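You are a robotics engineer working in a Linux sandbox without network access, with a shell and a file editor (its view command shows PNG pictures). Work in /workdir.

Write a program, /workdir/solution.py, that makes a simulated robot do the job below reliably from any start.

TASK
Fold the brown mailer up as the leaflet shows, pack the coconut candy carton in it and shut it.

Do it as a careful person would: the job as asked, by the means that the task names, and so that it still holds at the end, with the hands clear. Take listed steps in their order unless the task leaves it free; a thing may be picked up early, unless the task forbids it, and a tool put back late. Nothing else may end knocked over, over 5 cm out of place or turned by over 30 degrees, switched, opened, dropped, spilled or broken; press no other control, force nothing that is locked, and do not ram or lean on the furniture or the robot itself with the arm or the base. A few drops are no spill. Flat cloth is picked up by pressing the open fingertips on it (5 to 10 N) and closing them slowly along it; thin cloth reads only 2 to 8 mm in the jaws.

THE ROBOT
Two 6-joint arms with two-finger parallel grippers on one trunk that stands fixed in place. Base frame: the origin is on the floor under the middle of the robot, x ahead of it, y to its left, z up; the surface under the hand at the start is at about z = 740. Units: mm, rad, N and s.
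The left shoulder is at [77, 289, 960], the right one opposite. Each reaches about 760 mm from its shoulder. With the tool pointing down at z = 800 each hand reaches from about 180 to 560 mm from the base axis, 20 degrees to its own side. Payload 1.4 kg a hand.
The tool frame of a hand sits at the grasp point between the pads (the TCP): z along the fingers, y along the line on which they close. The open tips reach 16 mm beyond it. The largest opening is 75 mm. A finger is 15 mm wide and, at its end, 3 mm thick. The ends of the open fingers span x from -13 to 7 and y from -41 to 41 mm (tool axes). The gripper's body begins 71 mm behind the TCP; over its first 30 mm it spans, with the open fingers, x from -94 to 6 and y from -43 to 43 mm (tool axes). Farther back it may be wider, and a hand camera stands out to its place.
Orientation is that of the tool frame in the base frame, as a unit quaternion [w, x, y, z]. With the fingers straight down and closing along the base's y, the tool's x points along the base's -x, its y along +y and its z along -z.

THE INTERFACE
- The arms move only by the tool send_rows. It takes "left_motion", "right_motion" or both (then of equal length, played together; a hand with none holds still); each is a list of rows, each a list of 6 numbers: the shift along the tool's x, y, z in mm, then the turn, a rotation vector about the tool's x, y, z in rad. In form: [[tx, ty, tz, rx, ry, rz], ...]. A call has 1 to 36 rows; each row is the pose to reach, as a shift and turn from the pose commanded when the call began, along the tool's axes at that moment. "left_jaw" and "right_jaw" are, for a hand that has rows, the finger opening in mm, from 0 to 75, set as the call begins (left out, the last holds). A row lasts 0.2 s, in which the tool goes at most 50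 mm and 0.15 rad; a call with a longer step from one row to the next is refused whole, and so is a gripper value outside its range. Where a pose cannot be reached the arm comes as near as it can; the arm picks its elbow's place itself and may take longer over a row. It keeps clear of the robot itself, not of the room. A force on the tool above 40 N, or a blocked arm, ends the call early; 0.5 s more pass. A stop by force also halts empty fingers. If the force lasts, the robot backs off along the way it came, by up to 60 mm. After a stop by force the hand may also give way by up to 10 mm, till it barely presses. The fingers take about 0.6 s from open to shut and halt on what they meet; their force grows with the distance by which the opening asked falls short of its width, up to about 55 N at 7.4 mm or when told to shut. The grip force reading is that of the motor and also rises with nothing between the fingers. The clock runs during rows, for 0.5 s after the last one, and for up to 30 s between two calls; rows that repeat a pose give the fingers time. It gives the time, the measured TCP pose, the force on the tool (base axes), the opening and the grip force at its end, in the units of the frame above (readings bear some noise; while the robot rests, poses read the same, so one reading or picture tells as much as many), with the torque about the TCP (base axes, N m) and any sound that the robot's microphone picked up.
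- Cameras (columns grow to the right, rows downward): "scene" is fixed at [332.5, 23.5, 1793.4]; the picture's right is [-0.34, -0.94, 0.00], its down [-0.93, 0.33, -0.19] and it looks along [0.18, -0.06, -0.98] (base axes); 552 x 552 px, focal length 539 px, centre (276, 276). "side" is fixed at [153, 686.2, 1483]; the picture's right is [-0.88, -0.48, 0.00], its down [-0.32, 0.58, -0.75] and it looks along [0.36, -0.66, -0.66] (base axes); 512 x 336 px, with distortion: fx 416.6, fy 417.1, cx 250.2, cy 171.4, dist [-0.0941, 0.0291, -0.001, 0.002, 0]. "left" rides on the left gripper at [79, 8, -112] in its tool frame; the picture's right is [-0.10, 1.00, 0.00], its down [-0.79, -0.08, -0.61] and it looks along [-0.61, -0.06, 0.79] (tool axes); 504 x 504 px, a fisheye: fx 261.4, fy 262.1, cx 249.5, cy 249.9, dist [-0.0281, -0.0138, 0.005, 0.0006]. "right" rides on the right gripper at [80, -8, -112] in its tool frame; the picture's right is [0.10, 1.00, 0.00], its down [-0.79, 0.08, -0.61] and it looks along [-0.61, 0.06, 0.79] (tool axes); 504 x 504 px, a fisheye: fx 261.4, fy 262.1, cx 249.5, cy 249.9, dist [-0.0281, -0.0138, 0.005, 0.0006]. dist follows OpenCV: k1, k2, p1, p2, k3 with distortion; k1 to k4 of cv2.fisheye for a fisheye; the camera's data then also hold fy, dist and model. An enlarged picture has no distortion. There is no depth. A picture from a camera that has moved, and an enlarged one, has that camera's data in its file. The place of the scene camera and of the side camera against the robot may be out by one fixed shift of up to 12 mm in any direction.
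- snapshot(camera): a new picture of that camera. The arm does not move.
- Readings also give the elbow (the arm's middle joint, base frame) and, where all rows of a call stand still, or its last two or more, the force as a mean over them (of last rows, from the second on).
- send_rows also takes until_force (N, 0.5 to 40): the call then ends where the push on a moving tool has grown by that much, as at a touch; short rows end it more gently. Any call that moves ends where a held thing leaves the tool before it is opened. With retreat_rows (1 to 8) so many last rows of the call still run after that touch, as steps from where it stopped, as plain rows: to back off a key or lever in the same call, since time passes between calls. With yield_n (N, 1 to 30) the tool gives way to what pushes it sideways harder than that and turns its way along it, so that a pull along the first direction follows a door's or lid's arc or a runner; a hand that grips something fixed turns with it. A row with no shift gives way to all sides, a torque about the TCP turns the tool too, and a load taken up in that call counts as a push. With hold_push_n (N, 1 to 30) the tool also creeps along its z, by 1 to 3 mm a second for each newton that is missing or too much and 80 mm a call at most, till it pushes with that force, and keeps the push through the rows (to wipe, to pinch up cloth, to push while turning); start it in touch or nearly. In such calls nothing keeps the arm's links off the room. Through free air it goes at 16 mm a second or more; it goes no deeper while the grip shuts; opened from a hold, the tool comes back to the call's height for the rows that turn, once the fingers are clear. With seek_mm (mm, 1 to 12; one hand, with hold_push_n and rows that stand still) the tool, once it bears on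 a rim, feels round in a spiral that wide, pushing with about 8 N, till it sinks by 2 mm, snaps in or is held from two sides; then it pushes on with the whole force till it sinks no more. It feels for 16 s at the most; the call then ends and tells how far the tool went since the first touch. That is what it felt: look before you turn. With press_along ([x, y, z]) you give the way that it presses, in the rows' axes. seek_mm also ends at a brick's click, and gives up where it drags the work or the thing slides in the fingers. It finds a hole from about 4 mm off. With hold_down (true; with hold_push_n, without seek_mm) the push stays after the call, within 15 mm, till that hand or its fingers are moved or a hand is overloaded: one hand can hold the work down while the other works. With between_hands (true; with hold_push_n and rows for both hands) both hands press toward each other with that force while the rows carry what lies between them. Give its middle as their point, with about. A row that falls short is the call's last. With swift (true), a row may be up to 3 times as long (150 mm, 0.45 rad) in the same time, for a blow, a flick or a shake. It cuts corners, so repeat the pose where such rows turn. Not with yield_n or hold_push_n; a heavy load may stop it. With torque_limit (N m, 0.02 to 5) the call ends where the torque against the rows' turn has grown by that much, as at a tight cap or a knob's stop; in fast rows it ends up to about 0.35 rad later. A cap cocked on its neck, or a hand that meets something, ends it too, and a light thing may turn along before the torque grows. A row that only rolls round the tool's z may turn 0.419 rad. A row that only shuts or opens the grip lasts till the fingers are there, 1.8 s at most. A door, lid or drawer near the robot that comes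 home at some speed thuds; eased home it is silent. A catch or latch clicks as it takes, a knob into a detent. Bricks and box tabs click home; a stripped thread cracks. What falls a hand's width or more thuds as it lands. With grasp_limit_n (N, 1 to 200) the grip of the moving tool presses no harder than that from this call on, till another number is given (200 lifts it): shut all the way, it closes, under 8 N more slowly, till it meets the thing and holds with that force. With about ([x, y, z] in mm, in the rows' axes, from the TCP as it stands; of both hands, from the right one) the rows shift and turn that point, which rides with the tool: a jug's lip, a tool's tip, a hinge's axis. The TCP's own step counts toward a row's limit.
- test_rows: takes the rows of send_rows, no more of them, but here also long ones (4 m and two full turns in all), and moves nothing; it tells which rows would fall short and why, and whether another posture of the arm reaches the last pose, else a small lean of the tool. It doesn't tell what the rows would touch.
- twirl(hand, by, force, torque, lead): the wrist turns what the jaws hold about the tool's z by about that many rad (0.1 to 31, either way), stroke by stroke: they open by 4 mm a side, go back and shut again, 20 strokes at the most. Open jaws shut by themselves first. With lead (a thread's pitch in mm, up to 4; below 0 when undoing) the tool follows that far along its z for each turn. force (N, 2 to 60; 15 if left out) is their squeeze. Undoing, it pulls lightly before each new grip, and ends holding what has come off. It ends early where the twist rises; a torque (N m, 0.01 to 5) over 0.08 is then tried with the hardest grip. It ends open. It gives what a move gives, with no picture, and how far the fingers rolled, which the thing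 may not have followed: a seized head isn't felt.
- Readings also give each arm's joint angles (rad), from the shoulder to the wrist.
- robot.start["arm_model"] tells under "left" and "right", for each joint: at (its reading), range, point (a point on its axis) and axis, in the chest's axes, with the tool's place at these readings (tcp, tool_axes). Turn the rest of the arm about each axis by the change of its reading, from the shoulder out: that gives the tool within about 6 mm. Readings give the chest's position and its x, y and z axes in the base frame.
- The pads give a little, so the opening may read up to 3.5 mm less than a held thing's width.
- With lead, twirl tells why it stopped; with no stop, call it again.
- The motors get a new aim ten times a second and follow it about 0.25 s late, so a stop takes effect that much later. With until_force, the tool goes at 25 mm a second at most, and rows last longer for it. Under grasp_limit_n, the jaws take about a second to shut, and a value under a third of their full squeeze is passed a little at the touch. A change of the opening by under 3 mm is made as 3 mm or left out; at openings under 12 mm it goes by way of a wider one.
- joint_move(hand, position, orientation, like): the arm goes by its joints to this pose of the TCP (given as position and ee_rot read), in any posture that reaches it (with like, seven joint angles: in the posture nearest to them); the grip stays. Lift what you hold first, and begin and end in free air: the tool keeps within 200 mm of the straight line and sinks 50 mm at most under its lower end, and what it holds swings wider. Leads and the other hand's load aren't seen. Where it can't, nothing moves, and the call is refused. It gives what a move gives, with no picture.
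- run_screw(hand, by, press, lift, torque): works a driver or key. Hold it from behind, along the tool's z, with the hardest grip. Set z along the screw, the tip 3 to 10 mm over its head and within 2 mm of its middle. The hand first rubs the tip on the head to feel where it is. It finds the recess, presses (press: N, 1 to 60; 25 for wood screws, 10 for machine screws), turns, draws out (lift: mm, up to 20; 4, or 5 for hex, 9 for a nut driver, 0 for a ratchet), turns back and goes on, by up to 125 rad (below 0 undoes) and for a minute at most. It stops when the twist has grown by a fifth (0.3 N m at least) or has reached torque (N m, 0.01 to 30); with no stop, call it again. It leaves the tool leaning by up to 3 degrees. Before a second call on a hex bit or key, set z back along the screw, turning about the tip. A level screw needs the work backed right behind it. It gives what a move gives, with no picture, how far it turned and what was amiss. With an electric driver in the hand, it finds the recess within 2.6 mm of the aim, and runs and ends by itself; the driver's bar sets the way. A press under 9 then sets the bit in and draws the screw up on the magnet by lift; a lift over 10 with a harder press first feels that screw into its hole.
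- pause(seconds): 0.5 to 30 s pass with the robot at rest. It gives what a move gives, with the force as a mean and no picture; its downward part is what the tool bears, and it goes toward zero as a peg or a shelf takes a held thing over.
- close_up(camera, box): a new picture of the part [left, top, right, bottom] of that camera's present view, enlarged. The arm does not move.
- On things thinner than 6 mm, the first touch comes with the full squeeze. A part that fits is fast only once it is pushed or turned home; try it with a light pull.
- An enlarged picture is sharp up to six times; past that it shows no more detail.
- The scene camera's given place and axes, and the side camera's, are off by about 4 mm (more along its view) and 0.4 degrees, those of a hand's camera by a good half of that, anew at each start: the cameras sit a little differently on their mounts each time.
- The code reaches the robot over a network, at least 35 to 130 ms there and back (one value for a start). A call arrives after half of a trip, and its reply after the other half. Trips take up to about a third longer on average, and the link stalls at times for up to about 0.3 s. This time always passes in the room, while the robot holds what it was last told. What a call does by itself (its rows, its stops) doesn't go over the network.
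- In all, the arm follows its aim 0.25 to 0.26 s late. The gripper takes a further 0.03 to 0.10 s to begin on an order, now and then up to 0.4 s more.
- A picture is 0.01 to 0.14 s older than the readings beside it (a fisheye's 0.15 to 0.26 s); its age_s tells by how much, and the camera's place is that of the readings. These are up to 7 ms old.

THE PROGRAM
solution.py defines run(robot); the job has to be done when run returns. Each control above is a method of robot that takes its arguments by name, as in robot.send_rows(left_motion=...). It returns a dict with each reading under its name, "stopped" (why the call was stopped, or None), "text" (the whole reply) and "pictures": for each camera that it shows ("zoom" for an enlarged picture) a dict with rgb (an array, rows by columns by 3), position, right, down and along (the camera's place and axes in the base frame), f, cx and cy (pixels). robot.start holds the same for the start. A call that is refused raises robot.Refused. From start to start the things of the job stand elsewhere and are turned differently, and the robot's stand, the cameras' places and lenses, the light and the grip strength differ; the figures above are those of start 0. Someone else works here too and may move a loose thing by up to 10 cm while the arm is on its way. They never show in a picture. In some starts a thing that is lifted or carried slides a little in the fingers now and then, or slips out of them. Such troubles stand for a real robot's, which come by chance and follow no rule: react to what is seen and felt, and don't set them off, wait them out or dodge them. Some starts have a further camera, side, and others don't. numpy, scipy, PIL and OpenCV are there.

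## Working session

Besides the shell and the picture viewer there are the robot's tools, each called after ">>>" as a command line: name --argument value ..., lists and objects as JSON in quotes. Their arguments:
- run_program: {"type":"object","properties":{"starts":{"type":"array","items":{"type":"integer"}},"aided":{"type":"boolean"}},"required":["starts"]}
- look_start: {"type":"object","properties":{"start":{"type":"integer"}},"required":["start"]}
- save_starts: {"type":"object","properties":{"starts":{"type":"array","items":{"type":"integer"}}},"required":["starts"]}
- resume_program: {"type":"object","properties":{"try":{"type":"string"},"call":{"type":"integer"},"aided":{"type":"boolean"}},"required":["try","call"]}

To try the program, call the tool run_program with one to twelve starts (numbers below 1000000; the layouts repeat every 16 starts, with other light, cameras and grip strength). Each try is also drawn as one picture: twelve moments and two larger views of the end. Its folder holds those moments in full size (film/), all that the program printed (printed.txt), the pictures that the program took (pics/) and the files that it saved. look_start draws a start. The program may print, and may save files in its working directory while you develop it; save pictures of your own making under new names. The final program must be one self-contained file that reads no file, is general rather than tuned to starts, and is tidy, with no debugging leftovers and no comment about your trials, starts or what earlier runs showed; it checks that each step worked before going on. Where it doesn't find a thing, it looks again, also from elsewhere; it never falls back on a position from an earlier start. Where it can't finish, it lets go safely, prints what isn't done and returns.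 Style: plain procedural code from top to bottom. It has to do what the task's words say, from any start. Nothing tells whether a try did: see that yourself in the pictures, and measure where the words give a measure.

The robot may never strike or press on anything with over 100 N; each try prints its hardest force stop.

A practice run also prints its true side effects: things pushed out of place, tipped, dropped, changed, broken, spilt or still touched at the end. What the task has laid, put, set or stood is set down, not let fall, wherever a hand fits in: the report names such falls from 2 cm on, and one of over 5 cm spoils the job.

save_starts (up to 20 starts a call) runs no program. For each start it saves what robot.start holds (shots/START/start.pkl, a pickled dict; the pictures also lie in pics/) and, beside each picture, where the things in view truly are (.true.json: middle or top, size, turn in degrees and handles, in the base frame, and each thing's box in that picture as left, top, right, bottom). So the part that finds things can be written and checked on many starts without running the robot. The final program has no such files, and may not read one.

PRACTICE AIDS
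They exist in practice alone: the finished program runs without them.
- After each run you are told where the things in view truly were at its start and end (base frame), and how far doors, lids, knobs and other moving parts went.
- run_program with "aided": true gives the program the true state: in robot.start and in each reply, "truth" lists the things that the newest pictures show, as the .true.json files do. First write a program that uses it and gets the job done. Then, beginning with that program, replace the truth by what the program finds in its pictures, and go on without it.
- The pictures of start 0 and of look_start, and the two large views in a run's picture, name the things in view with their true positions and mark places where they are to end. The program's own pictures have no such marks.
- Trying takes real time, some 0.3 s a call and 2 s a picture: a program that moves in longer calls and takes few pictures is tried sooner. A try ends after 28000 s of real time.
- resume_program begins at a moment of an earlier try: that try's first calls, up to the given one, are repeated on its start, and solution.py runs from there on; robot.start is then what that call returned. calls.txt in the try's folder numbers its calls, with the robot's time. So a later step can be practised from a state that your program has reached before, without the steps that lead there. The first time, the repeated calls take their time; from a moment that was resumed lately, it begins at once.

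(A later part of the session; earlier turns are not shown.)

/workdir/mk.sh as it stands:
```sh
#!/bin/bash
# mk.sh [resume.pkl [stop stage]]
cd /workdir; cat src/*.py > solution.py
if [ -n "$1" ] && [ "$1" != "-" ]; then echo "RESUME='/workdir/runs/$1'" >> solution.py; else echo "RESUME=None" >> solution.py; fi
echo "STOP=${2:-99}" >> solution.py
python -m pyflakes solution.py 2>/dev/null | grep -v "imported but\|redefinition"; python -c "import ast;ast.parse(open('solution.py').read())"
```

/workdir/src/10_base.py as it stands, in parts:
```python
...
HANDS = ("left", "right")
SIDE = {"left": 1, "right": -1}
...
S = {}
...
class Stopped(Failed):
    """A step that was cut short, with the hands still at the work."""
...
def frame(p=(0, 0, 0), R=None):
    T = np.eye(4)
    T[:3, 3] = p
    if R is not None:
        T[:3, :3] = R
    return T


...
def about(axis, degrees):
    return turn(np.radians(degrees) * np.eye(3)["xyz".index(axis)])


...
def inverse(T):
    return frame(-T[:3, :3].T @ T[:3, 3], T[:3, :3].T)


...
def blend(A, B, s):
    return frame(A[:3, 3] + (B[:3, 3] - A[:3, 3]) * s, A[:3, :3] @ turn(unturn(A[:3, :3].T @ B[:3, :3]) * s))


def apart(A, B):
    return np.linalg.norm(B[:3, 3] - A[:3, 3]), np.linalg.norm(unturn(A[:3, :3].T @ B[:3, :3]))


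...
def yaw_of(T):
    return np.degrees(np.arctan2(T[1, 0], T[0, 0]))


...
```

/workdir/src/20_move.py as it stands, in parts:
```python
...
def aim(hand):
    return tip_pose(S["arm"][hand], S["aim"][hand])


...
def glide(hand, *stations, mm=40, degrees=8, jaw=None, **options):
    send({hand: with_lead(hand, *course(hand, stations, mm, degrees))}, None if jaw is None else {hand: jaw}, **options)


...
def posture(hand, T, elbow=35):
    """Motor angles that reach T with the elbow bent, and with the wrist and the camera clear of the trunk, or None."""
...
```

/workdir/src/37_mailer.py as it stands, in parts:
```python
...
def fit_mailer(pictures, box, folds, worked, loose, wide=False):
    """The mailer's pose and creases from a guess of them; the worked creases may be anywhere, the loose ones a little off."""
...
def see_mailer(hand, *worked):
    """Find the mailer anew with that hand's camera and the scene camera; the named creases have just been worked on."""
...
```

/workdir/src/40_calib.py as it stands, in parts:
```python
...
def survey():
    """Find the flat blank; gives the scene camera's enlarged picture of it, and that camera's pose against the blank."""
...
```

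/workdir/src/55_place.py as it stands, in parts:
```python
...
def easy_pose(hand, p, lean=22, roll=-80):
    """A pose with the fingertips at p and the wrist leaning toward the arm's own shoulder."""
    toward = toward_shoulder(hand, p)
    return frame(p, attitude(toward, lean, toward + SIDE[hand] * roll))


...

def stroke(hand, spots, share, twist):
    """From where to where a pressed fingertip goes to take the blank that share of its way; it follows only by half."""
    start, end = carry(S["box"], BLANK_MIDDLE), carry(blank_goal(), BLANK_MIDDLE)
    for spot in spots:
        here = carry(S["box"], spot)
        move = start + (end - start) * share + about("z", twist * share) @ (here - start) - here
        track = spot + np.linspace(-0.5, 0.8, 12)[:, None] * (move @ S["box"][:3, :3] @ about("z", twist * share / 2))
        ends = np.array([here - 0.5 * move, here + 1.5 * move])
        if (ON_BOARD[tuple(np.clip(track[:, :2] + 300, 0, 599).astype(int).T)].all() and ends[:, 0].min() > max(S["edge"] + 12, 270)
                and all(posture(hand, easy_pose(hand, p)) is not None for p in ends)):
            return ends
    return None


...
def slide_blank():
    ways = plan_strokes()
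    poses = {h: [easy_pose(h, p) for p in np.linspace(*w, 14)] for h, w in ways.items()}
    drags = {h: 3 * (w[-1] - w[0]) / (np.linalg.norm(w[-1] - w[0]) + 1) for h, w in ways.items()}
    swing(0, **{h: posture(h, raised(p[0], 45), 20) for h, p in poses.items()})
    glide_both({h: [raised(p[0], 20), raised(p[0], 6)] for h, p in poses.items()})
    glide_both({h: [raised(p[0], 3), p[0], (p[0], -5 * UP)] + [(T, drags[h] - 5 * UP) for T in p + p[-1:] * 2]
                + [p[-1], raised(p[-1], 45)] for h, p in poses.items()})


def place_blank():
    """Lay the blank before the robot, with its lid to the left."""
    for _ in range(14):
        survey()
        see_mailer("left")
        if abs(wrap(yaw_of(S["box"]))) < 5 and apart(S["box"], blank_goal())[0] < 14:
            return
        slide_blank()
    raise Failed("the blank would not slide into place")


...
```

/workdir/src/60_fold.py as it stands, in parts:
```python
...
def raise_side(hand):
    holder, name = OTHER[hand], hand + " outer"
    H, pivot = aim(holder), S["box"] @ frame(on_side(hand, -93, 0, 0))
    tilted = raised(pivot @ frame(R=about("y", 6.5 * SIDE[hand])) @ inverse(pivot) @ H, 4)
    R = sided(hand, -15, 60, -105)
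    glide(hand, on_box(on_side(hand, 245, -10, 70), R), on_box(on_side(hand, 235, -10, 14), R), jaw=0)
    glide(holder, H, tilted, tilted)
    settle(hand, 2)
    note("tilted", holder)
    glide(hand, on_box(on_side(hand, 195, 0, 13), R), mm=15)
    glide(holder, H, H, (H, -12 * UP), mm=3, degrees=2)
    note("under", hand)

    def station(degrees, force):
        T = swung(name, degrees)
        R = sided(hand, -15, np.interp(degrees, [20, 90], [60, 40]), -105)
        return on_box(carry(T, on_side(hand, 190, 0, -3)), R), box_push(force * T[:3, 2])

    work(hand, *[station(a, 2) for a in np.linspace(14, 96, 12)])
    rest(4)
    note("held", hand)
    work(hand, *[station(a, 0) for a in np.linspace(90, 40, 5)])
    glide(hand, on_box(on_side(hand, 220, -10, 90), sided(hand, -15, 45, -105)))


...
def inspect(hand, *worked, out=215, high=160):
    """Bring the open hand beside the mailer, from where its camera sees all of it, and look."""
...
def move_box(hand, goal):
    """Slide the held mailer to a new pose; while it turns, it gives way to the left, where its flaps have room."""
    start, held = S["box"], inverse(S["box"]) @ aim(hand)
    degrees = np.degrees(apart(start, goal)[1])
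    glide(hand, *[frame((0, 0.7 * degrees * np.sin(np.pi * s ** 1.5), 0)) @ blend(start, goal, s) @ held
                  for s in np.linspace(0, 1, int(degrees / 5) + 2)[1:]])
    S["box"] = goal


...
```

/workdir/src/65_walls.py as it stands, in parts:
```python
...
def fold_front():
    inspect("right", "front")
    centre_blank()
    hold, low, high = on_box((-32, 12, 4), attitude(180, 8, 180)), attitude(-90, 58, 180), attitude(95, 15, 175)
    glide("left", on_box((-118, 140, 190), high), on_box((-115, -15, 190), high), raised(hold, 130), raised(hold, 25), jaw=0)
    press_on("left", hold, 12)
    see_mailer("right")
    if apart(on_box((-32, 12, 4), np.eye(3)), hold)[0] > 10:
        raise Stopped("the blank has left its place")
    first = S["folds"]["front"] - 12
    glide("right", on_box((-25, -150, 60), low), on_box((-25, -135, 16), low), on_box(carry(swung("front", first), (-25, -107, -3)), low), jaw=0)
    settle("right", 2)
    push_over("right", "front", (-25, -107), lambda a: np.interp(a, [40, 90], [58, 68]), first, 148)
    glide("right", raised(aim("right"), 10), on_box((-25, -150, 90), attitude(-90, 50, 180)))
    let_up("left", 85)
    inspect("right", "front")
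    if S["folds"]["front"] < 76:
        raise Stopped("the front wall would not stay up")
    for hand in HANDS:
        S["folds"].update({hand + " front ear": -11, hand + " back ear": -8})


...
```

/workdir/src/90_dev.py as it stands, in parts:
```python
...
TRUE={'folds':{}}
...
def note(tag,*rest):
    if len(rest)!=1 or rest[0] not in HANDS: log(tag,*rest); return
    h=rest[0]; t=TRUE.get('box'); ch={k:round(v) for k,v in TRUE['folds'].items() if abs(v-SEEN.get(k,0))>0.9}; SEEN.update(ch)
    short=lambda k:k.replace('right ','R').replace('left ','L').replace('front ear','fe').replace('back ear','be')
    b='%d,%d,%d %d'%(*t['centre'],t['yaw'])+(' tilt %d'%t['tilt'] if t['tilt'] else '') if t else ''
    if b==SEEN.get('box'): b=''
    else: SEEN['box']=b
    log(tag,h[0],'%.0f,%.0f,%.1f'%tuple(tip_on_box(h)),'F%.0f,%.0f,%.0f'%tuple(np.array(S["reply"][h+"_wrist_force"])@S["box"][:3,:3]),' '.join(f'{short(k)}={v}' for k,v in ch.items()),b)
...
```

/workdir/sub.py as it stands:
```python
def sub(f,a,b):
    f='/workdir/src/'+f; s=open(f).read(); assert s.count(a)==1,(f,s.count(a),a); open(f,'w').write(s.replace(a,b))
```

View /workdir/v/a.png

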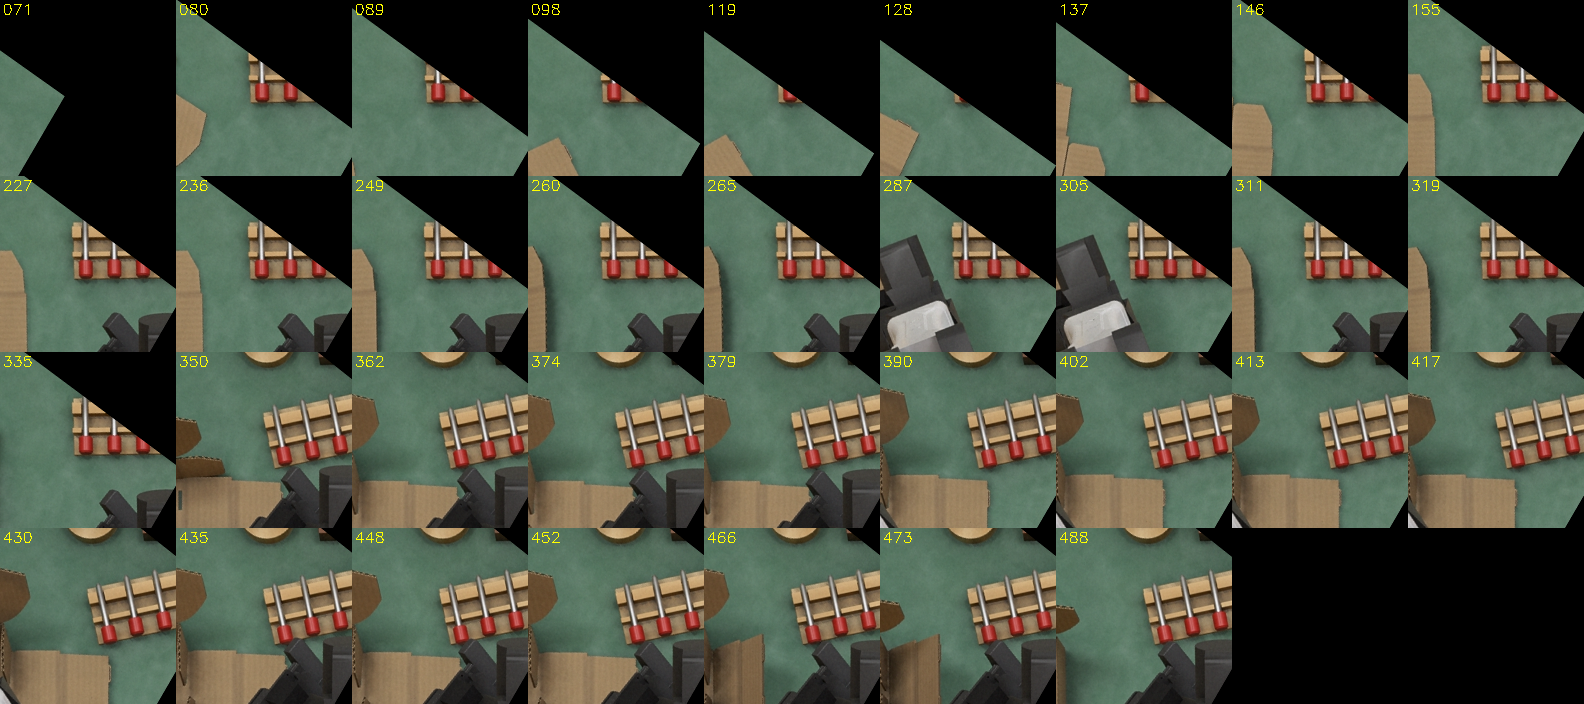

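```bash
cd /workdir && python - <<'E'
from sub import sub
sub('60_fold.py','''    """Slide the held mailer to a new pose; while it turns, it gives way to the left, where its flaps have room."""
    start, held = S["box"], inverse(S["box"]) @ aim(hand)
    degrees = np.degrees(apart(start, goal)[1])
    glide(hand, *[frame((0, 0.7 * degrees * np.sin(np.pi * s ** 1.5), 0)) @ blend(start, goal, s) @ held
                  for s in np.linspace(0, 1, int(degrees / 5) + 2)[1:]])
''','''    """Slide the held mailer to a new pose; it turns somewhat to the left of that, where its flaps have room."""
    start, held = S["box"], inverse(S["box"]) @ aim(hand)
    degrees = np.degrees(apart(start, goal)[1])
    wide = frame((0, 0.75 * degrees, 0)) @ goal
    glide(hand, *[blend(start, wide, s) @ held for s in np.linspace(0, 1, int(degrees / 5) + 2)[1:]], goal @ held, mm=20)
''')
sub('60_fold.py','about("y", 6.5 * SIDE[hand])','about("y", 7.5 * SIDE[hand])')
sub('65_walls.py','''    inspect("right", "front")
    if S["folds"]["front"] < 76:
        raise Stopped("the front wall would not stay up")
    for hand in HANDS:
        S["folds"].update({hand + " front ear": -11, hand + " back ear": -8})
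''','''    S["folds"]["front"] = 86
    for hand in HANDS:
        S["folds"].update({hand + " front ear": -11, hand + " back ear": -8})
    inspect("right", "front")
    if S["folds"]["front"] < 76:
        raise Stopped("the front wall would not stay up")
''')
sub('55_place.py','''        survey()
        see_mailer("left")
''','''        picture = survey()[0]
        S["box"] = fit_mailer([picture], S["box"], S["folds"], [], [])[0]
        note("blank", S["box"][:2, 3], round(yaw_of(S["box"])), TRUE.get("box", {}).get("centre"))
''')
sub('55_place.py','''def stroke(hand, spots''','''def stroke_poses(hand, ends, count):
    """Poses along a stroke. A leaning finger that is pushed away from its shoulder digs in, so there it starts upright."""
    points = np.linspace(*ends, count)
    out = np.linalg.norm((points - S["arm"][hand]["point"][0])[:, :2], axis=1)
    return [easy_pose(hand, p, np.interp(r, [380, 560], [0, 22]) if out[-1] > out[0] else 22) for p, r in zip(points, out)]


def stroke(hand, spots''')
sub('55_place.py','all(posture(hand, easy_pose(hand, p)) is not None for p in ends)','all(posture(hand, T) is not None for T in stroke_poses(hand, ends, 3))')
sub('55_place.py','{h: [easy_pose(h, p) for p in np.linspace(*w, 14)] for h, w in ways.items()}','{h: stroke_poses(h, w, 14) for h, w in ways.items()}')
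E
./mk.sh; python t4.py 2>&1 | cut -c1-200; python dry2.py 2>&1 | grep -v "seat_side\|pinch_side\|'tuck')" | cut -c1-140 | head -40
```

```text
# 0
    ['2:410,0,-0']
# 1
    ['1:351,32,-57', '2:390,3,-17', '2:410,-0,0']
# 2
    ['2:410,-0,-0']
# 3
    ['1:340,75,-94', '2:342,55,-78', '2:352,31,-56', '2:391,3,-16', '2:410,0,0']
# 4
    ['2:410,0,-0']
# 5
    ['1:342,88,-105', '2:340,69,-89', '2:343,50,-73', '2:356,26,-51', '2:397,1,-11', '2:410,-0,0']
# 6
    ['2:392,2,-15', '2:410,0,-0']
# 7
    ['1:340,68,-88', '2:343,48,-72', '2:356,25,-50', '2:398,1,-10', '2:410,-0,0']
# 8
    ['1:342,87,-104', '2:340,68,-88', '2:346,42,-66', '2:361,20,-44', '2:405,0,-4']
# 9
    ['1:356,26,-51', '2:397,1,-11', '2:410,-0,0']
# 10
    ['1:342,55,-78', '2:352,31,-56', '2:391,3,-16', '2:410,0,0']
# 11
    ['2:406,19,-55', '2:422,4,-25', '2:447,-0,0']
# 12
    ['1:341,60,-82', '2:349,35,-60', '2:375,9,-30', '2:410,0,-0']
# 13
    ['1:353,110,-125', '2:342,86,-103', '2:340,66,-87', '2:347,40,-65', '2:362,19,-43', '2:406,0,-3']
# 14
    ['1:341,80,-98', '2:341,60,-82', '2:349,35,-60', '2:375,9,-30', '2:410,0,-0']
# 15
    ['1:357,24,-49', '2:399,1,-9', '2:410,0,0']
## loosen_front [] 0
## fold_back [] 17
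25 press_on:27<fold_back:58 2 {'right panel': (4, 'body', 'front')}
26 press_on:29<fold_back:58 6 {'right panel': (-1, 'body', 'front')}
38 let_up:34<fold_back:70 7 {'right panel': (-1, 'body', 'front')}
## fold_front [] 39
## fold_ears ['right'] 50
## fold_ears ['left'] 66
## stand_side ['left'] 84
## stand_side ['right'] 93
97 grip_front:119<hold_with:103 3 {'left panel': (1, 'cam', 'left inner')}
98 grip_front:121<hold_with:103 4 {'left panel': (1, 'cam', 'left inner')}
100 hold_with:108<stand_side:131 2 {'left panel': (1, 'cam', 'left inner')}
## lock_side ['right'] 110
## lock_side ['left'] 134
135 let_go:250<hold_with:102 6 {'left panel': (1, 'cam', 'left inner')}
## pack_carton [] 162
## fold_tuck [] 189
## fold_wing ['right'] 203
## fold_wing ['left'] 210
## shut_lid [] 225
## step_aside ['left', 'right'] 249
```

```bash
cd /workdir
./mk.sh
```

```text
(no output)
```

>>> run_program --starts '[15,232,234,221,229,230,225,226]' --aided true

```text
start 15: the program ran to its end; ended at 1074 s after 700 calls; force stops 1, the hardest at 51 N; side effects: none; picture: runs/067_start15/film.png
truly, at the start (base frame, mm): brown mailer middle [438.0, 109.0, 741.0], turned -49.0 degrees; coconut candy carton middle [363.0, -82.0, 756.0], turned -100.0 degrees; brown mailer inside top [441.0, 111.0, 743.0], turned -49.0 degrees; brown mailer left outer wall middle [358.0, 202.0, 741.0], turned to -0.0 degrees (shut 90.0, open 0.0); brown mailer left wall top middle [337.0, 226.0, 741.0], turned to 0.0 degrees (shut 90.0, open 0.0); brown mailer left inner wall middle [316.0, 250.0, 741.0], turned to 0.0 degrees (shut 90.0, open 0.0); brown mailer left front ear middle [297.0, 140.0, 741.0], turned to -0.0 degrees (shut 90.0, open 0.0); brown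 mailer left back ear middle [428.0, 253.0, 741.0], turned to 0.0 degrees (shut 90.0, open 0.0); brown mailer front wall middle [371.0, 52.0, 741.0], turned to 0.0 degrees (shut 90.0, open 0.0); brown mailer back wall middle [505.0, 166.0, 741.0], turned to -0.0 degrees (shut 90.0, open 0.0); brown mailer left lid wing middle [504.0, 302.0, 741.0], turned to 0.0 degrees (shut 90.0, open 0.0); brown mailer right front ear middle [448.0, -36.0, 741.0], turned to -0.0 degrees (shut 90.0, open 0.0); brown mailer lid middle [570.0, 223.0, 741.0], turned to -0.0 degrees (shut 90.0, open 0.0); brown mailer right outer wall middle [518.0, 16.0, 741.0], turned to -0.0 degrees (shut 90.0, open 0.0); brown mailer right back ear middle [579.0, 77.0, 741.0], turned to 0.0 degrees (shut 90.0, open 0.0); brown mailer right wall top middle [539.0, -9.0, 741.0], turned to 0.0 degrees (shut 90.0, open 0.0)
truly, at the end (base frame, mm): brown mailer middle [449.0, -1.0, 741.0], turned -90.0 degrees; coconut candy carton middle [446.0, -5.0, 759.0], turned -90.0 degrees; brown mailer inside top [453.0, -1.0, 743.0], turned -90.0 degrees; cross pin middle [511.0, -354.0, 754.0], turned -90.0 degrees; cross pin middle [511.0, -318.0, 754.0], turned -90.0 degrees; cross pin middle [511.0, -282.0, 754.0], turned -90.0 degrees; pin rest middle [510.0, -300.0, 749.0], turned -90.0 degrees; cross pin middle [511.0, -246.0, 754.0], turned -90.0 degrees; press spindle middle [620.0, -341.0, 788.0], turned -1.0 degrees; brown mailer right wall top middle [450.0, -91.0, 800.0], turned to 85.6 degrees (shut 90.0, open 0.0); brown mailer right front ear middle [417.0, -91.0, 769.0], turned to 89.5 degrees (shut 90.0, open 0.0); cross beam middle [615.0, -430.0, 756.0], turned 0.0 degrees; brown mailer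 right lid wing middle [493.0, -79.0, 860.0], turned to 98.7 degrees (shut 90.0, open 0.0); brown mailer right outer wall middle [450.0, -94.0, 771.0], turned to 89.5 degrees (shut 90.0, open 0.0); brown mailer right inner wall middle [450.0, -87.0, 772.0], turned to 93.7 degrees (shut 90.0, open 0.0); brown mailer right back ear middle [483.0, -91.0, 769.0], turned to 89.5 degrees (shut 90.0, open 0.0)
truly, parts that move: brown mailer left outer wall turns from 90 (shut) to 0 (open) degrees: -0 at the start, -0 to 90.4 on the way, 89.5 at the end; brown mailer left wall top turns from 90 (shut) to 0 (open) degrees: 0 at the start, 0 to 98.3 on the way, 92.9 at the end; brown mailer left inner wall turns from 90 (shut) to 0 (open) degrees: 0 at the start, 0 to 99.7 on the way, 86.4 at the end; brown mailer left front ear turns from 90 (shut) to 0 (open) degrees: -0 at the start, -20.4 to 156.7 on the way, 89.5 at the end; brown mailer left back ear turns from 90 (shut) to 0 (open) degrees: 0 at the start, -17.4 to 151.6 on the way, 89.5 at the end; brown mailer front wall turns from 90 (shut) to 0 (open) degrees: 0 at the start, 0 to 143.7 on the way, 89.4 at the end; brown mailer back wall turns from 90 (shut) to 0 (open) degrees: -0 at the start, -0.3 to 142.6 on the way, 89.6 at the end; brown mailer left lid wing turns from 90 (shut) to 0 (open) degrees: 0 at the start, 0 to 172 on the way, 103.4 at the end
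stopped: the left wing would not stay folded
not done: fold the left wing, shut the lid

start 232: the program ran to its end; ended at 991 s after 668 calls; force stops 0; side effects: none; picture: runs/067_start232/film.png
truly, at the start (base frame, mm): brown mailer middle [402.0, 228.0, 741.0], turned -104.0 degrees; coconut candy carton middle [464.0, -8.0, 756.0], turned -40.0 degrees; brown mailer inside top [406.0, 227.0, 743.0], turned -104.0 degrees; brown mailer left front ear middle [347.0, 362.0, 741.0], turned to -0.0 degrees (shut 90.0, open 0.0); brown mailer front wall middle [317.0, 250.0, 741.0], turned to 0.0 degrees (shut 90.0, open 0.0); brown mailer left outer wall middle [433.0, 347.0, 741.0], turned to -0.0 degrees (shut 90.0, open 0.0); brown mailer left wall top middle [441.0, 378.0, 741.0], turned to 0.0 degrees (shut 90.0, open 0.0); brown mailer left inner wall middle [449.0, 409.0, 741.0], turned to 0.0 degrees (shut 90.0, open 0.0); cross pin middle [561.0, -304.0, 754.0], turned -90.0 degrees; cross pin middle [561.0, -268.0, 754.0], turned -90.0 degrees; cross pin middle [561.0, -232.0, 754.0], turned -90.0 degrees; brown mailer left back ear middle [515.0, 319.0, 741.0], turned to 0.0 degrees (shut 90.0, open 0.0); pin rest middle [560.0, -250.0, 749.0], turned -90.0 degrees; cross pin middle [561.0, -196.0, 754.0], turned -90.0 degrees; brown mailer right front ear middle [289.0, 137.0, 741.0], turned to -0.0 degrees (shut 90.0, open 0.0); brown mailer back wall middle [487.0, 206.0, 741.0], turned to -0.0 degrees (shut 90.0, open 0.0)
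truly, at the end (base frame, mm): brown mailer middle [444.0, -40.0, 741.0], turned -89.0 degrees; coconut candy carton middle [443.0, -41.0, 759.0], turned -89.0 degrees; cross pin middle [561.0, -304.0, 754.0], turned -90.0 degrees; brown mailer right wall top middle [446.0, -130.0, 799.0], turned to 93.7 degrees (shut 90.0, open 0.0); cross pin middle [561.0, -268.0, 754.0], turned -90.0 degrees; brown mailer right outer wall middle [446.0, -133.0, 771.0], turned to 89.5 degrees (shut 90.0, open 0.0); brown mailer right inner wall middle [446.0, -126.0, 771.0], turned to 85.6 degrees (shut 90.0, open 0.0); brown mailer right lid wing middle [446.0, -118.0, 776.0], turned to 98.8 degrees (shut 90.0, open 0.0); cross pin middle [558.0, -232.0, 754.0], turned -88.0 degrees; brown mailer right back ear middle [478.0, -129.0, 769.0], turned to 89.5 degrees (shut 90.0, open 0.0); pin rest middle [560.0, -250.0, 749.0], turned -90.0 degrees; cross pin middle [561.0, -196.0, 754.0], turned -90.0 degrees; brown mailer left wall top middle [441.0, 51.0, 799.0], turned to 93.6 degrees (shut 90.0, open 0.0); brown mailer left front ear middle [408.0, 50.0, 770.0], turned to 89.5 degrees (shut 90.0, open 0.0); brown mailer left outer wall middle [441.0, 54.0, 771.0], turned to 89.5 degrees (shut 90.0, open 0.0); brown mailer front wall middle [384.0, -41.0, 770.0], turned to 89.3 degrees (shut 90.0, open 0.0)
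truly, parts that move: brown mailer left front ear turns from 90 (shut) to 0 (open) degrees: -0 at the start, -27.9 to 157.4 on the way, 89.5 at the end; brown mailer front wall turns from 90 (shut) to 0 (open) degrees: 0 at the start, 0 to 146.9 on the way, 89.3 at the end; brown mailer left outer wall turns from 90 (shut) to 0 (open) degrees: -0 at the start, -0 to 90.5 on the way, 89.5 at the end; brown mailer left wall top turns from 90 (shut) to 0 (open) degrees: 0 at the start, 0 to 99 on the way, 93.6 at the end; brown mailer left inner wall turns from 90 (shut) to 0 (open) degrees: 0 at the start, 0 to 101.2 on the way, 85.7 at the end; brown mailer left back ear turns from 90 (shut) to 0 (open) degrees: 0 at the start, -21.5 to 148.9 on the way, 89.5 at the end; brown mailer right front ear turns from 90 (shut) to 0 (open) degrees: -0 at the start, -27.9 to 155.5 on the way, 89.5 at the end; brown mailer back wall turns from 90 (shut) to 0 (open) degrees: -0 at the start, -0.3 to 144 on the way, 91.3 at the end
done: the mailer is folded, packed and shut

start 234: the program ran to its end; ended at 1109 s after 750 calls; force stops 0; side effects: none; picture: runs/067_start234/film.png
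truly, at the start (base frame, mm): brown mailer middle [442.0, 178.0, 741.0], turned -78.0 degrees; coconut candy carton middle [654.0, -92.0, 756.0], turned 102.0 degrees; brown mailer inside top [446.0, 179.0, 743.0], turned -78.0 degrees; brown mailer left front ear middle [334.0, 274.0, 741.0], turned to -0.0 degrees (shut 90.0, open 0.0); brown mailer left outer wall middle [418.0, 298.0, 741.0], turned to -0.0 degrees (shut 90.0, open 0.0); brown mailer left wall top middle [411.0, 329.0, 741.0], turned to 0.0 degrees (shut 90.0, open 0.0); brown mailer front wall middle [356.0, 160.0, 741.0], turned to 0.0 degrees (shut 90.0, open 0.0); brown mailer left inner wall middle [405.0, 361.0, 741.0], turned to 0.0 degrees (shut 90.0, open 0.0); brown mailer left back ear middle [504.0, 309.0, 741.0], turned to 0.0 degrees (shut 90.0, open 0.0); cross pin middle [561.0, -304.0, 754.0], turned -90.0 degrees; brown mailer back wall middle [529.0, 196.0, 741.0], turned to -0.0 degrees (shut 90.0, open 0.0); brown mailer right front ear middle [381.0, 47.0, 741.0], turned to -0.0 degrees (shut 90.0, open 0.0); cross pin middle [561.0, -268.0, 754.0], turned -90.0 degrees; brown mailer right outer wall middle [467.0, 58.0, 741.0], turned to -0.0 degrees (shut 90.0, open 0.0); cross pin middle [561.0, -232.0, 754.0], turned -90.0 degrees; brown mailer left lid wing middle [594.0, 314.0, 741.0], turned to 0.0 degrees (shut 90.0, open 0.0)
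truly, at the end (base frame, mm): brown mailer middle [443.0, -36.0, 741.0], turned -89.0 degrees; coconut candy carton middle [442.0, -42.0, 759.0], turned -90.0 degrees; cross pin middle [561.0, -305.0, 754.0], turned -90.0 degrees; brown mailer right front ear middle [411.0, -127.0, 769.0], turned to 89.5 degrees (shut 90.0, open 0.0); brown mailer right wall top middle [444.0, -126.0, 799.0], turned to 94.1 degrees (shut 90.0, open 0.0); cross pin middle [561.0, -269.0, 754.0], turned -90.0 degrees; brown mailer right outer wall middle [444.0, -129.0, 771.0], turned to 89.5 degrees (shut 90.0, open 0.0); brown mailer right inner wall middle [444.0, -122.0, 771.0], turned to 85.1 degrees (shut 90.0, open 0.0); brown mailer right lid wing middle [444.0, -115.0, 776.0], turned to 98.8 degrees (shut 90.0, open 0.0); cross pin middle [561.0, -233.0, 754.0], turned -90.0 degrees; brown mailer right back ear middle [476.0, -126.0, 769.0], turned to 89.5 degrees (shut 90.0, open 0.0); pin rest middle [560.0, -251.0, 749.0], turned -90.0 degrees; cross pin middle [560.0, -197.0, 754.0], turned -90.0 degrees; brown mailer left wall top middle [442.0, 54.0, 799.0], turned to 93.2 degrees (shut 90.0, open 0.0); brown mailer left front ear middle [408.0, 54.0, 769.0], turned to 89.5 degrees (shut 90.0, open 0.0); brown mailer left outer wall middle [441.0, 58.0, 771.0], turned to 89.5 degrees (shut 90.0, open 0.0)
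truly, parts that move: brown mailer left front ear turns from 90 (shut) to 0 (open) degrees: -0 at the start, -29.8 to 159.5 on the way, 89.5 at the end; brown mailer left outer wall turns from 90 (shut) to 0 (open) degrees: -0 at the start, -0 to 90.5 on the way, 89.5 at the end; brown mailer left wall top turns from 90 (shut) to 0 (open) degrees: 0 at the start, 0 to 99.7 on the way, 93.2 at the end; brown mailer front wall turns from 90 (shut) to 0 (open) degrees: 0 at the start, 0 to 147.4 on the way, 89.4 at the end; brown mailer left inner wall turns from 90 (shut) to 0 (open) degrees: 0 at the start, 0 to 100.2 on the way, 86.1 at the end; brown mailer left back ear turns from 90 (shut) to 0 (open) degrees: 0 at the start, -23.2 to 151.3 on the way, 89.5 at the end; brown mailer back wall turns from 90 (shut) to 0 (open) degrees: -0 at the start, -0.3 to 144.7 on the way, 91.3 at the end; brown mailer right front ear turns from 90 (shut) to 0 (open) degrees: -0 at the start, -29.8 to 165.2 on the way, 89.5 at the end
done: the mailer is folded, packed and shut

start 221: the program ran to its end; ended at 1059 s after 683 calls; force stops 0; side effects: none; picture: runs/067_start221/film.png
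truly, at the start (base frame, mm): brown mailer middle [409.0, -20.0, 741.0], turned -125.0 degrees; coconut candy carton middle [400.0, -361.0, 756.0], turned -125.0 degrees; brown mailer inside top [412.0, -23.0, 743.0], turned -125.0 degrees; brown mailer right inner wall middle [301.0, -173.0, 741.0], turned to 0.0 degrees (shut 90.0, open 0.0); brown mailer right wall top middle [319.0, -147.0, 741.0], turned to 0.0 degrees (shut 90.0, open 0.0); brown mailer right outer wall middle [338.0, -120.0, 741.0], turned to -0.0 degrees (shut 90.0, open 0.0); brown mailer right back ear middle [412.0, -165.0, 741.0], turned to 0.0 degrees (shut 90.0, open 0.0); brown mailer right front ear middle [271.0, -65.0, 741.0], turned to -0.0 degrees (shut 90.0, open 0.0); brown mailer right lid wing middle [492.0, -206.0, 741.0], turned to 0.0 degrees (shut 90.0, open 0.0); cross pin middle [561.0, -396.0, 754.0], turned -90.0 degrees; brown mailer back wall middle [481.0, -71.0, 741.0], turned to -0.0 degrees (shut 90.0, open 0.0); cross pin middle [561.0, -432.0, 754.0], turned -90.0 degrees; brown mailer left front ear middle [405.0, 125.0, 741.0], turned to -0.0 degrees (shut 90.0, open 0.0); brown mailer lid middle [551.0, -121.0, 741.0], turned to -0.0 degrees (shut 90.0, open 0.0); brown mailer front wall middle [337.0, 30.0, 741.0], turned to 0.0 degrees (shut 90.0, open 0.0); cross pin middle [561.0, -468.0, 754.0], turned -90.0 degrees
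truly, at the end (base frame, mm): brown mailer middle [447.0, -39.0, 741.0], turned -91.0 degrees; coconut candy carton middle [445.0, -45.0, 759.0], turned -91.0 degrees; brown mailer inside top [451.0, -39.0, 743.0], turned -91.0 degrees; cross pin middle [561.0, -396.0, 754.0], turned -90.0 degrees; cross pin middle [561.0, -432.0, 754.0], turned -90.0 degrees; cross pin middle [561.0, -468.0, 754.0], turned -90.0 degrees; cross pin middle [561.0, -504.0, 754.0], turned -90.0 degrees; brown mailer right wall top middle [446.0, -129.0, 799.0], turned to 94.6 degrees (shut 90.0, open 0.0); brown mailer right front ear middle [412.0, -128.0, 770.0], turned to 89.5 degrees (shut 90.0, open 0.0); pin rest middle [560.0, -450.0, 749.0], turned -90.0 degrees; brown mailer right outer wall middle [446.0, -132.0, 771.0], turned to 89.6 degrees (shut 90.0, open 0.0); brown mailer right inner wall middle [446.0, -125.0, 770.0], turned to 84.6 degrees (shut 90.0, open 0.0); brown mailer right lid wing middle [446.0, -117.0, 776.0], turned to 99.1 degrees (shut 90.0, open 0.0); brown mailer left wall top middle [449.0, 52.0, 799.0], turned to 91.4 degrees (shut 90.0, open 0.0); brown mailer left front ear middle [416.0, 52.0, 770.0], turned to 89.5 degrees (shut 90.0, open 0.0); brown mailer front wall middle [388.0, -38.0, 770.0], turned to 89.3 degrees (shut 90.0, open 0.0)
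truly, parts that move: brown mailer right inner wall turns from 90 (shut) to 0 (open) degrees: 0 at the start, 0 to 97.8 on the way, 84.6 at the end; brown mailer right wall top turns from 90 (shut) to 0 (open) degrees: 0 at the start, 0 to 98.7 on the way, 94.6 at the end; brown mailer right outer wall turns from 90 (shut) to 0 (open) degrees: -0 at the start, -0 to 90.5 on the way, 89.6 at the end; brown mailer right back ear turns from 90 (shut) to 0 (open) degrees: 0 at the start, -19.2 to 151.7 on the way, 89.5 at the end; brown mailer right front ear turns from 90 (shut) to 0 (open) degrees: -0 at the start, -22.8 to 153.7 on the way, 89.5 at the end; brown mailer right lid wing turns from 90 (shut) to 0 (open) degrees: 0 at the start, 0 to 172 on the way, 99.1 at the end; brown mailer back wall turns from 90 (shut) to 0 (open) degrees: -0 at the start, -0.3 to 143.2 on the way, 90.8 at the end; brown mailer left front ear turns from 90 (shut) to 0 (open) degrees: -0 at the start, -22.8 to 157.9 on the way, 89.5 at the end
done: the mailer is folded, packed and shut

start 229: the program ran to its end; ended at 1079 s after 692 calls; force stops 0; side effects: none; picture: runs/067_start229/film.png
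truly, at the start (base frame, mm): brown mailer middle [438.0, 118.0, 741.0], turned -105.0 degrees; coconut candy carton middle [505.0, -218.0, 756.0], turned -159.0 degrees; brown mailer inside top [442.0, 117.0, 743.0], turned -105.0 degrees; brown mailer front wall middle [353.0, 140.0, 741.0], turned to 0.0 degrees (shut 90.0, open 0.0); brown mailer left front ear middle [384.0, 252.0, 741.0], turned to -0.0 degrees (shut 90.0, open 0.0); brown mailer left outer wall middle [469.0, 237.0, 741.0], turned to -0.0 degrees (shut 90.0, open 0.0); brown mailer left wall top middle [477.0, 268.0, 741.0], turned to 0.0 degrees (shut 90.0, open 0.0); brown mailer right front ear middle [325.0, 28.0, 741.0], turned to -0.0 degrees (shut 90.0, open 0.0); brown mailer left inner wall middle [485.0, 299.0, 741.0], turned to 0.0 degrees (shut 90.0, open 0.0); brown mailer right outer wall middle [407.0, 0.0, 741.0], turned to -0.0 degrees (shut 90.0, open 0.0); brown mailer back wall middle [524.0, 96.0, 741.0], turned to -0.0 degrees (shut 90.0, open 0.0); brown mailer left back ear middle [551.0, 209.0, 741.0], turned to 0.0 degrees (shut 90.0, open 0.0); brown mailer right wall top middle [399.0, -32.0, 741.0], turned to 0.0 degrees (shut 90.0, open 0.0); brown mailer right back ear middle [493.0, -16.0, 741.0], turned to 0.0 degrees (shut 90.0, open 0.0); brown mailer right inner wall middle [391.0, -62.0, 741.0], turned to 0.0 degrees (shut 90.0, open 0.0); cross pin middle [611.0, -454.0, 754.0], turned -90.0 degrees
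truly, at the end (base frame, mm): brown mailer middle [433.0, -28.0, 741.0], turned -86.0 degrees; coconut candy carton middle [429.0, -32.0, 759.0], turned -86.0 degrees; brown mailer inside top [437.0, -28.0, 743.0], turned -86.0 degrees; brown mailer right front ear middle [406.0, -120.0, 769.0], turned to 89.5 degrees (shut 90.0, open 0.0); brown mailer right wall top middle [439.0, -118.0, 799.0], turned to 93.7 degrees (shut 90.0, open 0.0); brown mailer right outer wall middle [439.0, -121.0, 771.0], turned to 89.5 degrees (shut 90.0, open 0.0); brown mailer right inner wall middle [439.0, -114.0, 771.0], turned to 85.6 degrees (shut 90.0, open 0.0); brown mailer right lid wing middle [439.0, -107.0, 776.0], turned to 99.0 degrees (shut 90.0, open 0.0); cross pin middle [611.0, -382.0, 754.0], turned -90.0 degrees; cross pin middle [611.0, -418.0, 754.0], turned -90.0 degrees; cross pin middle [611.0, -346.0, 754.0], turned -90.0 degrees; cross pin middle [611.0, -454.0, 754.0], turned -90.0 degrees; brown mailer right back ear middle [471.0, -116.0, 769.0], turned to 89.5 degrees (shut 90.0, open 0.0); pin rest middle [610.0, -400.0, 749.0], turned -90.0 degrees; brown mailer left wall top middle [426.0, 62.0, 799.0], turned to 93.6 degrees (shut 90.0, open 0.0); brown mailer left front ear middle [393.0, 59.0, 769.0], turned to 89.5 degrees (shut 90.0, open 0.0)
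truly, parts that move: brown mailer front wall turns from 90 (shut) to 0 (open) degrees: 0 at the start, 0 to 147 on the way, 89.4 at the end; brown mailer left front ear turns from 90 (shut) to 0 (open) degrees: -0 at the start, -27.9 to 155.9 on the way, 89.5 at the end; brown mailer left outer wall turns from 90 (shut) to 0 (open) degrees: -0 at the start, -0.6 to 90.5 on the way, 89.5 at the end; brown mailer left wall top turns from 90 (shut) to 0 (open) degrees: 0 at the start, 0 to 98.8 on the way, 93.6 at the end; brown mailer right front ear turns from 90 (shut) to 0 (open) degrees: -0 at the start, -27.9 to 162.4 on the way, 89.5 at the end; brown mailer left inner wall turns from 90 (shut) to 0 (open) degrees: 0 at the start, 0 to 99.6 on the way, 85.7 at the end; brown mailer right outer wall turns from 90 (shut) to 0 (open) degrees: -0 at the start, -0 to 90.6 on the way, 89.5 at the end; brown mailer back wall turns from 90 (shut) to 0 (open) degrees: -0 at the start, -0.3 to 142.8 on the way, 91.1 at the end
done: the mailer is folded, packed and shut

start 230: the program ran to its end; ended at 988 s after 630 calls; force stops 0; side effects: none; picture: runs/067_start230/film.png
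truly, at the start (base frame, mm): brown mailer middle [319.0, 108.0, 741.0], turned -55.0 degrees; coconut candy carton middle [356.0, -225.0, 756.0], turned -119.0 degrees; brown mailer inside top [323.0, 110.0, 743.0], turned -55.0 degrees; brown mailer right front ear middle [314.0, -37.0, 741.0], turned to -0.0 degrees (shut 90.0, open 0.0); brown mailer left back ear middle [325.0, 253.0, 741.0], turned to 0.0 degrees (shut 90.0, open 0.0); brown mailer back wall middle [392.0, 158.0, 741.0], turned to -0.0 degrees (shut 90.0, open 0.0); brown mailer left outer wall middle [250.0, 209.0, 741.0], turned to -0.0 degrees (shut 90.0, open 0.0); brown mailer right wall top middle [407.0, -19.0, 741.0], turned to 0.0 degrees (shut 90.0, open 0.0); brown mailer left wall top middle [231.0, 235.0, 741.0], turned to 0.0 degrees (shut 90.0, open 0.0); brown mailer left lid wing middle [405.0, 293.0, 741.0], turned to 0.0 degrees (shut 90.0, open 0.0); brown mailer right inner wall middle [425.0, -46.0, 741.0], turned to 0.0 degrees (shut 90.0, open 0.0); brown mailer right outer wall middle [389.0, 7.0, 741.0], turned to -0.0 degrees (shut 90.0, open 0.0); brown mailer lid middle [463.0, 207.0, 741.0], turned to -0.0 degrees (shut 90.0, open 0.0); brown mailer left inner wall middle [213.0, 262.0, 741.0], turned to 0.0 degrees (shut 90.0, open 0.0); brown mailer front wall middle [247.0, 58.0, 741.0], turned to 0.0 degrees (shut 90.0, open 0.0); brown mailer left front ear middle [182.0, 154.0, 741.0], turned to -0.0 degrees (shut 90.0, open 0.0)
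truly, at the end (base frame, mm): brown mailer middle [433.0, -4.0, 741.0], turned -89.0 degrees; coconut candy carton middle [349.0, -516.0, 756.0], turned -178.0 degrees; brown mailer inside top [437.0, -4.0, 743.0], turned -89.0 degrees; cross pin middle [511.0, -382.0, 754.0], turned -90.0 degrees; cross pin middle [511.0, -418.0, 754.0], turned -90.0 degrees; cross pin middle [511.0, -454.0, 754.0], turned -90.0 degrees; cross pin middle [512.0, -346.0, 754.0], turned -89.0 degrees; pin rest middle [510.0, -400.0, 749.0], turned -90.0 degrees; brown mailer right wall top middle [433.0, -94.0, 799.0], turned to 94.1 degrees (shut 90.0, open 0.0); brown mailer right front ear middle [400.0, -94.0, 769.0], turned to 89.5 degrees (shut 90.0, open 0.0); brown mailer right lid wing middle [495.0, -106.0, 858.0], turned to -1.4 degrees (shut 90.0, open 0.0); press spindle middle [615.0, -445.0, 788.0], turned 0.0 degrees; brown mailer right outer wall middle [433.0, -97.0, 771.0], turned to 89.5 degrees (shut 90.0, open 0.0); brown mailer left wall top middle [432.0, 87.0, 799.0], turned to 93.6 degrees (shut 90.0, open 0.0); brown mailer left lid wing middle [492.0, 100.0, 858.0], turned to -0.2 degrees (shut 90.0, open 0.0); brown mailer right inner wall middle [433.0, -90.0, 771.0], turned to 85.2 degrees (shut 90.0, open 0.0)
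truly, parts that move: brown mailer right front ear turns from 90 (shut) to 0 (open) degrees: -0 at the start, -27.9 to 158.6 on the way, 89.5 at the end; brown mailer left back ear turns from 90 (shut) to 0 (open) degrees: 0 at the start, -23.7 to 147.7 on the way, 89.5 at the end; brown mailer back wall turns from 90 (shut) to 0 (open) degrees: -0 at the start, -0.3 to 144.9 on the way, 89.4 at the end; brown mailer left outer wall turns from 90 (shut) to 0 (open) degrees: -0 at the start, -0 to 90.5 on the way, 89.5 at the end; brown mailer right wall top turns from 90 (shut) to 0 (open) degrees: 0 at the start, -0.1 to 98.8 on the way, 94.1 at the end; brown mailer left wall top turns from 90 (shut) to 0 (open) degrees: 0 at the start, 0 to 99.6 on the way, 93.6 at the end; brown mailer left lid wing turns from 90 (shut) to 0 (open) degrees: 0 at the start, -0.2 to 0 on the way, -0.2 at the end; brown mailer right inner wall turns from 90 (shut) to 0 (open) degrees: 0 at the start, 0 to 99.6 on the way, 85.2 at the end
stopped: the carton was not found
not done: pack the carton, fold the tuck, fold the right wing, fold the left wing, shut the lid

start 225: the program ran to its end; ended at 1089 s after 411 calls; force stops 0; side effects: none; picture: runs/067_start225/film.png
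truly, at the start (base frame, mm): brown mailer middle [432.0, 208.0, 741.0], turned -57.0 degrees; coconut candy carton middle [576.0, -78.0, 756.0], turned 2.0 degrees; brown mailer inside top [435.0, 210.0, 743.0], turned -57.0 degrees; brown mailer left front ear middle [296.0, 258.0, 741.0], turned to -0.0 degrees (shut 90.0, open 0.0); brown mailer left outer wall middle [366.0, 311.0, 741.0], turned to -0.0 degrees (shut 90.0, open 0.0); brown mailer front wall middle [358.0, 160.0, 741.0], turned to 0.0 degrees (shut 90.0, open 0.0); brown mailer left wall top middle [348.0, 338.0, 741.0], turned to 0.0 degrees (shut 90.0, open 0.0); brown mailer left inner wall middle [331.0, 365.0, 741.0], turned to 0.0 degrees (shut 90.0, open 0.0); brown mailer left back ear middle [442.0, 352.0, 741.0], turned to 0.0 degrees (shut 90.0, open 0.0); brown mailer back wall middle [506.0, 256.0, 741.0], turned to -0.0 degrees (shut 90.0, open 0.0); brown mailer right front ear middle [422.0, 63.0, 741.0], turned to -0.0 degrees (shut 90.0, open 0.0); cross pin middle [611.0, -354.0, 754.0], turned -90.0 degrees; brown mailer right outer wall middle [498.0, 105.0, 741.0], turned to -0.0 degrees (shut 90.0, open 0.0); cross pin middle [611.0, -318.0, 754.0], turned -90.0 degrees; brown mailer left lid wing middle [524.0, 390.0, 741.0], turned to 0.0 degrees (shut 90.0, open 0.0); cross pin middle [611.0, -282.0, 754.0], turned -90.0 degrees
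truly, at the end (base frame, mm): brown mailer middle [361.0, -5.0, 742.0], turned -10.0 degrees; coconut candy carton middle [409.0, -434.0, 756.0], turned 1.0 degrees; brown mailer inside top [361.0, -1.0, 743.0], turned -10.0 degrees; brown mailer tuck flap middle [407.0, 248.0, 742.0], turned to -0.0 degrees (shut 90.0, open 0.0); brown mailer left lid wing middle [291.0, 187.0, 742.0], turned to 0.1 degrees (shut 90.0, open 0.0); brown mailer lid middle [392.0, 167.0, 742.0], turned to 0.0 degrees (shut 90.0, open 0.0); brown mailer left back ear middle [262.0, 101.0, 742.0], turned to 0.1 degrees (shut 90.0, open 0.0); brown mailer front wall middle [345.0, -91.0, 742.0], turned to 0.0 degrees (shut 90.0, open 0.0); cross pin middle [611.0, -354.0, 754.0], turned -90.0 degrees; cross pin middle [611.0, -318.0, 754.0], turned -90.0 degrees; brown mailer back wall middle [377.0, 82.0, 742.0], turned to -0.0 degrees (shut 90.0, open 0.0); brown mailer right lid wing middle [494.0, 149.0, 742.0], turned to 0.0 degrees (shut 90.0, open 0.0); brown mailer left front ear middle [231.0, -69.0, 741.0], turned to -0.1 degrees (shut 90.0, open 0.0); cross pin middle [611.0, -282.0, 754.0], turned -90.0 degrees; brown mailer right front ear middle [459.0, -111.0, 742.0], turned to 0.0 degrees (shut 90.0, open 0.0); cross pin middle [611.0, -246.0, 754.0], turned -90.0 degrees
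truly, parts that move: brown mailer left front ear turns from 90 (shut) to 0 (open) degrees: -0 at the start, -0.1 to -0 on the way, -0.1 at the end; brown mailer left outer wall turns from 90 (shut) to 0 (open) degrees: -0 at the start, -0.6 to -0 on the way, -0.6 at the end; brown mailer front wall turns from 90 (shut) to 0 (open) degrees: 0 at the start, 0 to 0 on the way, 0 at the end; brown mailer left wall top turns from 90 (shut) to 0 (open) degrees: 0 at the start, 0 to 0 on the way, -0 at the end; brown mailer left inner wall turns from 90 (shut) to 0 (open) degrees: 0 at the start, 0 to 0 on the way, -0 at the end; brown mailer left back ear turns from 90 (shut) to 0 (open) degrees: 0 at the start, 0 to 0.1 on the way, 0.1 at the end; brown mailer back wall turns from 90 (shut) to 0 (open) degrees: -0 at the start, -0 to -0 on the way, -0 at the end; brown mailer right front ear turns from 90 (shut) to 0 (open) degrees: -0 at the start, -0 to 0.1 on the way, 0 at the end
stopped: the blank would not slide into place
not done: lay the flat mailer in reach, measure its place, lift the front wall, fold the back wall up, fold the front wall up, fold the right ears in, fold the left ears in, stand the left wall up, stand the right wall up, lock the right wall, lock the left wall, pack the carton, fold the tuck, fold the right wing, fold the left wing, shut the lid

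start 226: the program ran to its end; ended at 958 s after 656 calls; force stops 0; side effects: none; picture: runs/067_start226/film.png
truly, at the start (base frame, mm): brown mailer middle [447.0, 73.0, 741.0], turned -14.0 degrees; coconut candy carton middle [507.0, -212.0, 756.0], turned -21.0 degrees; brown mailer inside top [447.0, 77.0, 743.0], turned -14.0 degrees; brown mailer left lid wing middle [388.0, 268.0, 741.0], turned to 0.0 degrees (shut 90.0, open 0.0); brown mailer tuck flap middle [508.0, 323.0, 741.0], turned to -0.0 degrees (shut 90.0, open 0.0); cross pin middle [611.0, -454.0, 754.0], turned -90.0 degrees; cross pin middle [611.0, -418.0, 754.0], turned -90.0 degrees; cross pin middle [611.0, -382.0, 754.0], turned -90.0 degrees; brown mailer lid middle [488.0, 243.0, 741.0], turned to -0.0 degrees (shut 90.0, open 0.0); cross pin middle [611.0, -346.0, 754.0], turned -90.0 degrees; brown mailer left back ear middle [354.0, 185.0, 741.0], turned to 0.0 degrees (shut 90.0, open 0.0); pin rest middle [610.0, -400.0, 749.0], turned -90.0 degrees; brown mailer back wall middle [468.0, 159.0, 741.0], turned to -0.0 degrees (shut 90.0, open 0.0)
truly, at the end (base frame, mm): brown mailer middle [447.0, -21.0, 741.0], turned -88.0 degrees; coconut candy carton middle [444.0, -27.0, 759.0], turned 92.0 degrees; brown mailer inside top [451.0, -21.0, 743.0], turned -88.0 degrees; brown mailer right wall top middle [451.0, -111.0, 800.0], turned to 83.5 degrees (shut 90.0, open 0.0); brown mailer right front ear middle [417.0, -112.0, 769.0], turned to 89.5 degrees (shut 90.0, open 0.0); cross pin middle [611.0, -382.0, 754.0], turned -90.0 degrees; cross pin middle [611.0, -418.0, 754.0], turned -90.0 degrees; cross pin middle [611.0, -346.0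, 754.0], turned -90.0 degrees; brown mailer right outer wall middle [451.0, -114.0, 771.0], turned to 89.6 degrees (shut 90.0, open 0.0); cross pin middle [611.0, -454.0, 754.0], turned -90.0 degrees; brown mailer right inner wall middle [450.0, -107.0, 772.0], turned to 95.7 degrees (shut 90.0, open 0.0); brown mailer right lid wing middle [451.0, -100.0, 776.0], turned to 98.8 degrees (shut 90.0, open 0.0); pin rest middle [610.0, -400.0, 749.0], turned -90.0 degrees; brown mailer right back ear middle [483.0, -110.0, 769.0], turned to 89.5 degrees (shut 90.0, open 0.0); brown mailer left wall top middle [443.0, 69.0, 799.0], turned to 93.6 degrees (shut 90.0, open 0.0); brown mailer left front ear middle [410.0, 68.0, 769.0], turned to 89.5 degrees (shut 90.0, open 0.0)
truly, parts that move: brown mailer left lid wing turns from 90 (shut) to 0 (open) degrees: 0 at the start, -0.1 to 172 on the way, 98.9 at the end; brown mailer tuck flap turns from 90 (shut) to 0 (open) degrees: -0 at the start, -0 to 117.2 on the way, 88 at the end; brown mailer lid turns from 90 (shut) to 0 (open) degrees: -0 at the start, -37.2 to 91.5 on the way, 91.5 at the end; brown mailer left back ear turns from 90 (shut) to 0 (open) degrees: 0 at the start, -22.6 to 149.9 on the way, 89.5 at the end; brown mailer back wall turns from 90 (shut) to 0 (open) degrees: -0 at the start, -0.3 to 144.5 on the way, 90.9 at the end; brown mailer left inner wall turns from 90 (shut) to 0 (open) degrees: -0 at the start, -0 to 99.2 on the way, 85.6 at the end; brown mailer left wall top turns from 90 (shut) to 0 (open) degrees: -0 at the start, -0 to 98.8 on the way, 93.6 at the end; brown mailer left outer wall turns from 90 (shut) to 0 (open) degrees: -0 at the start, -0 to 90.5 on the way, 89.5 at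 the end
done: the mailer is folded, packed and shut
```

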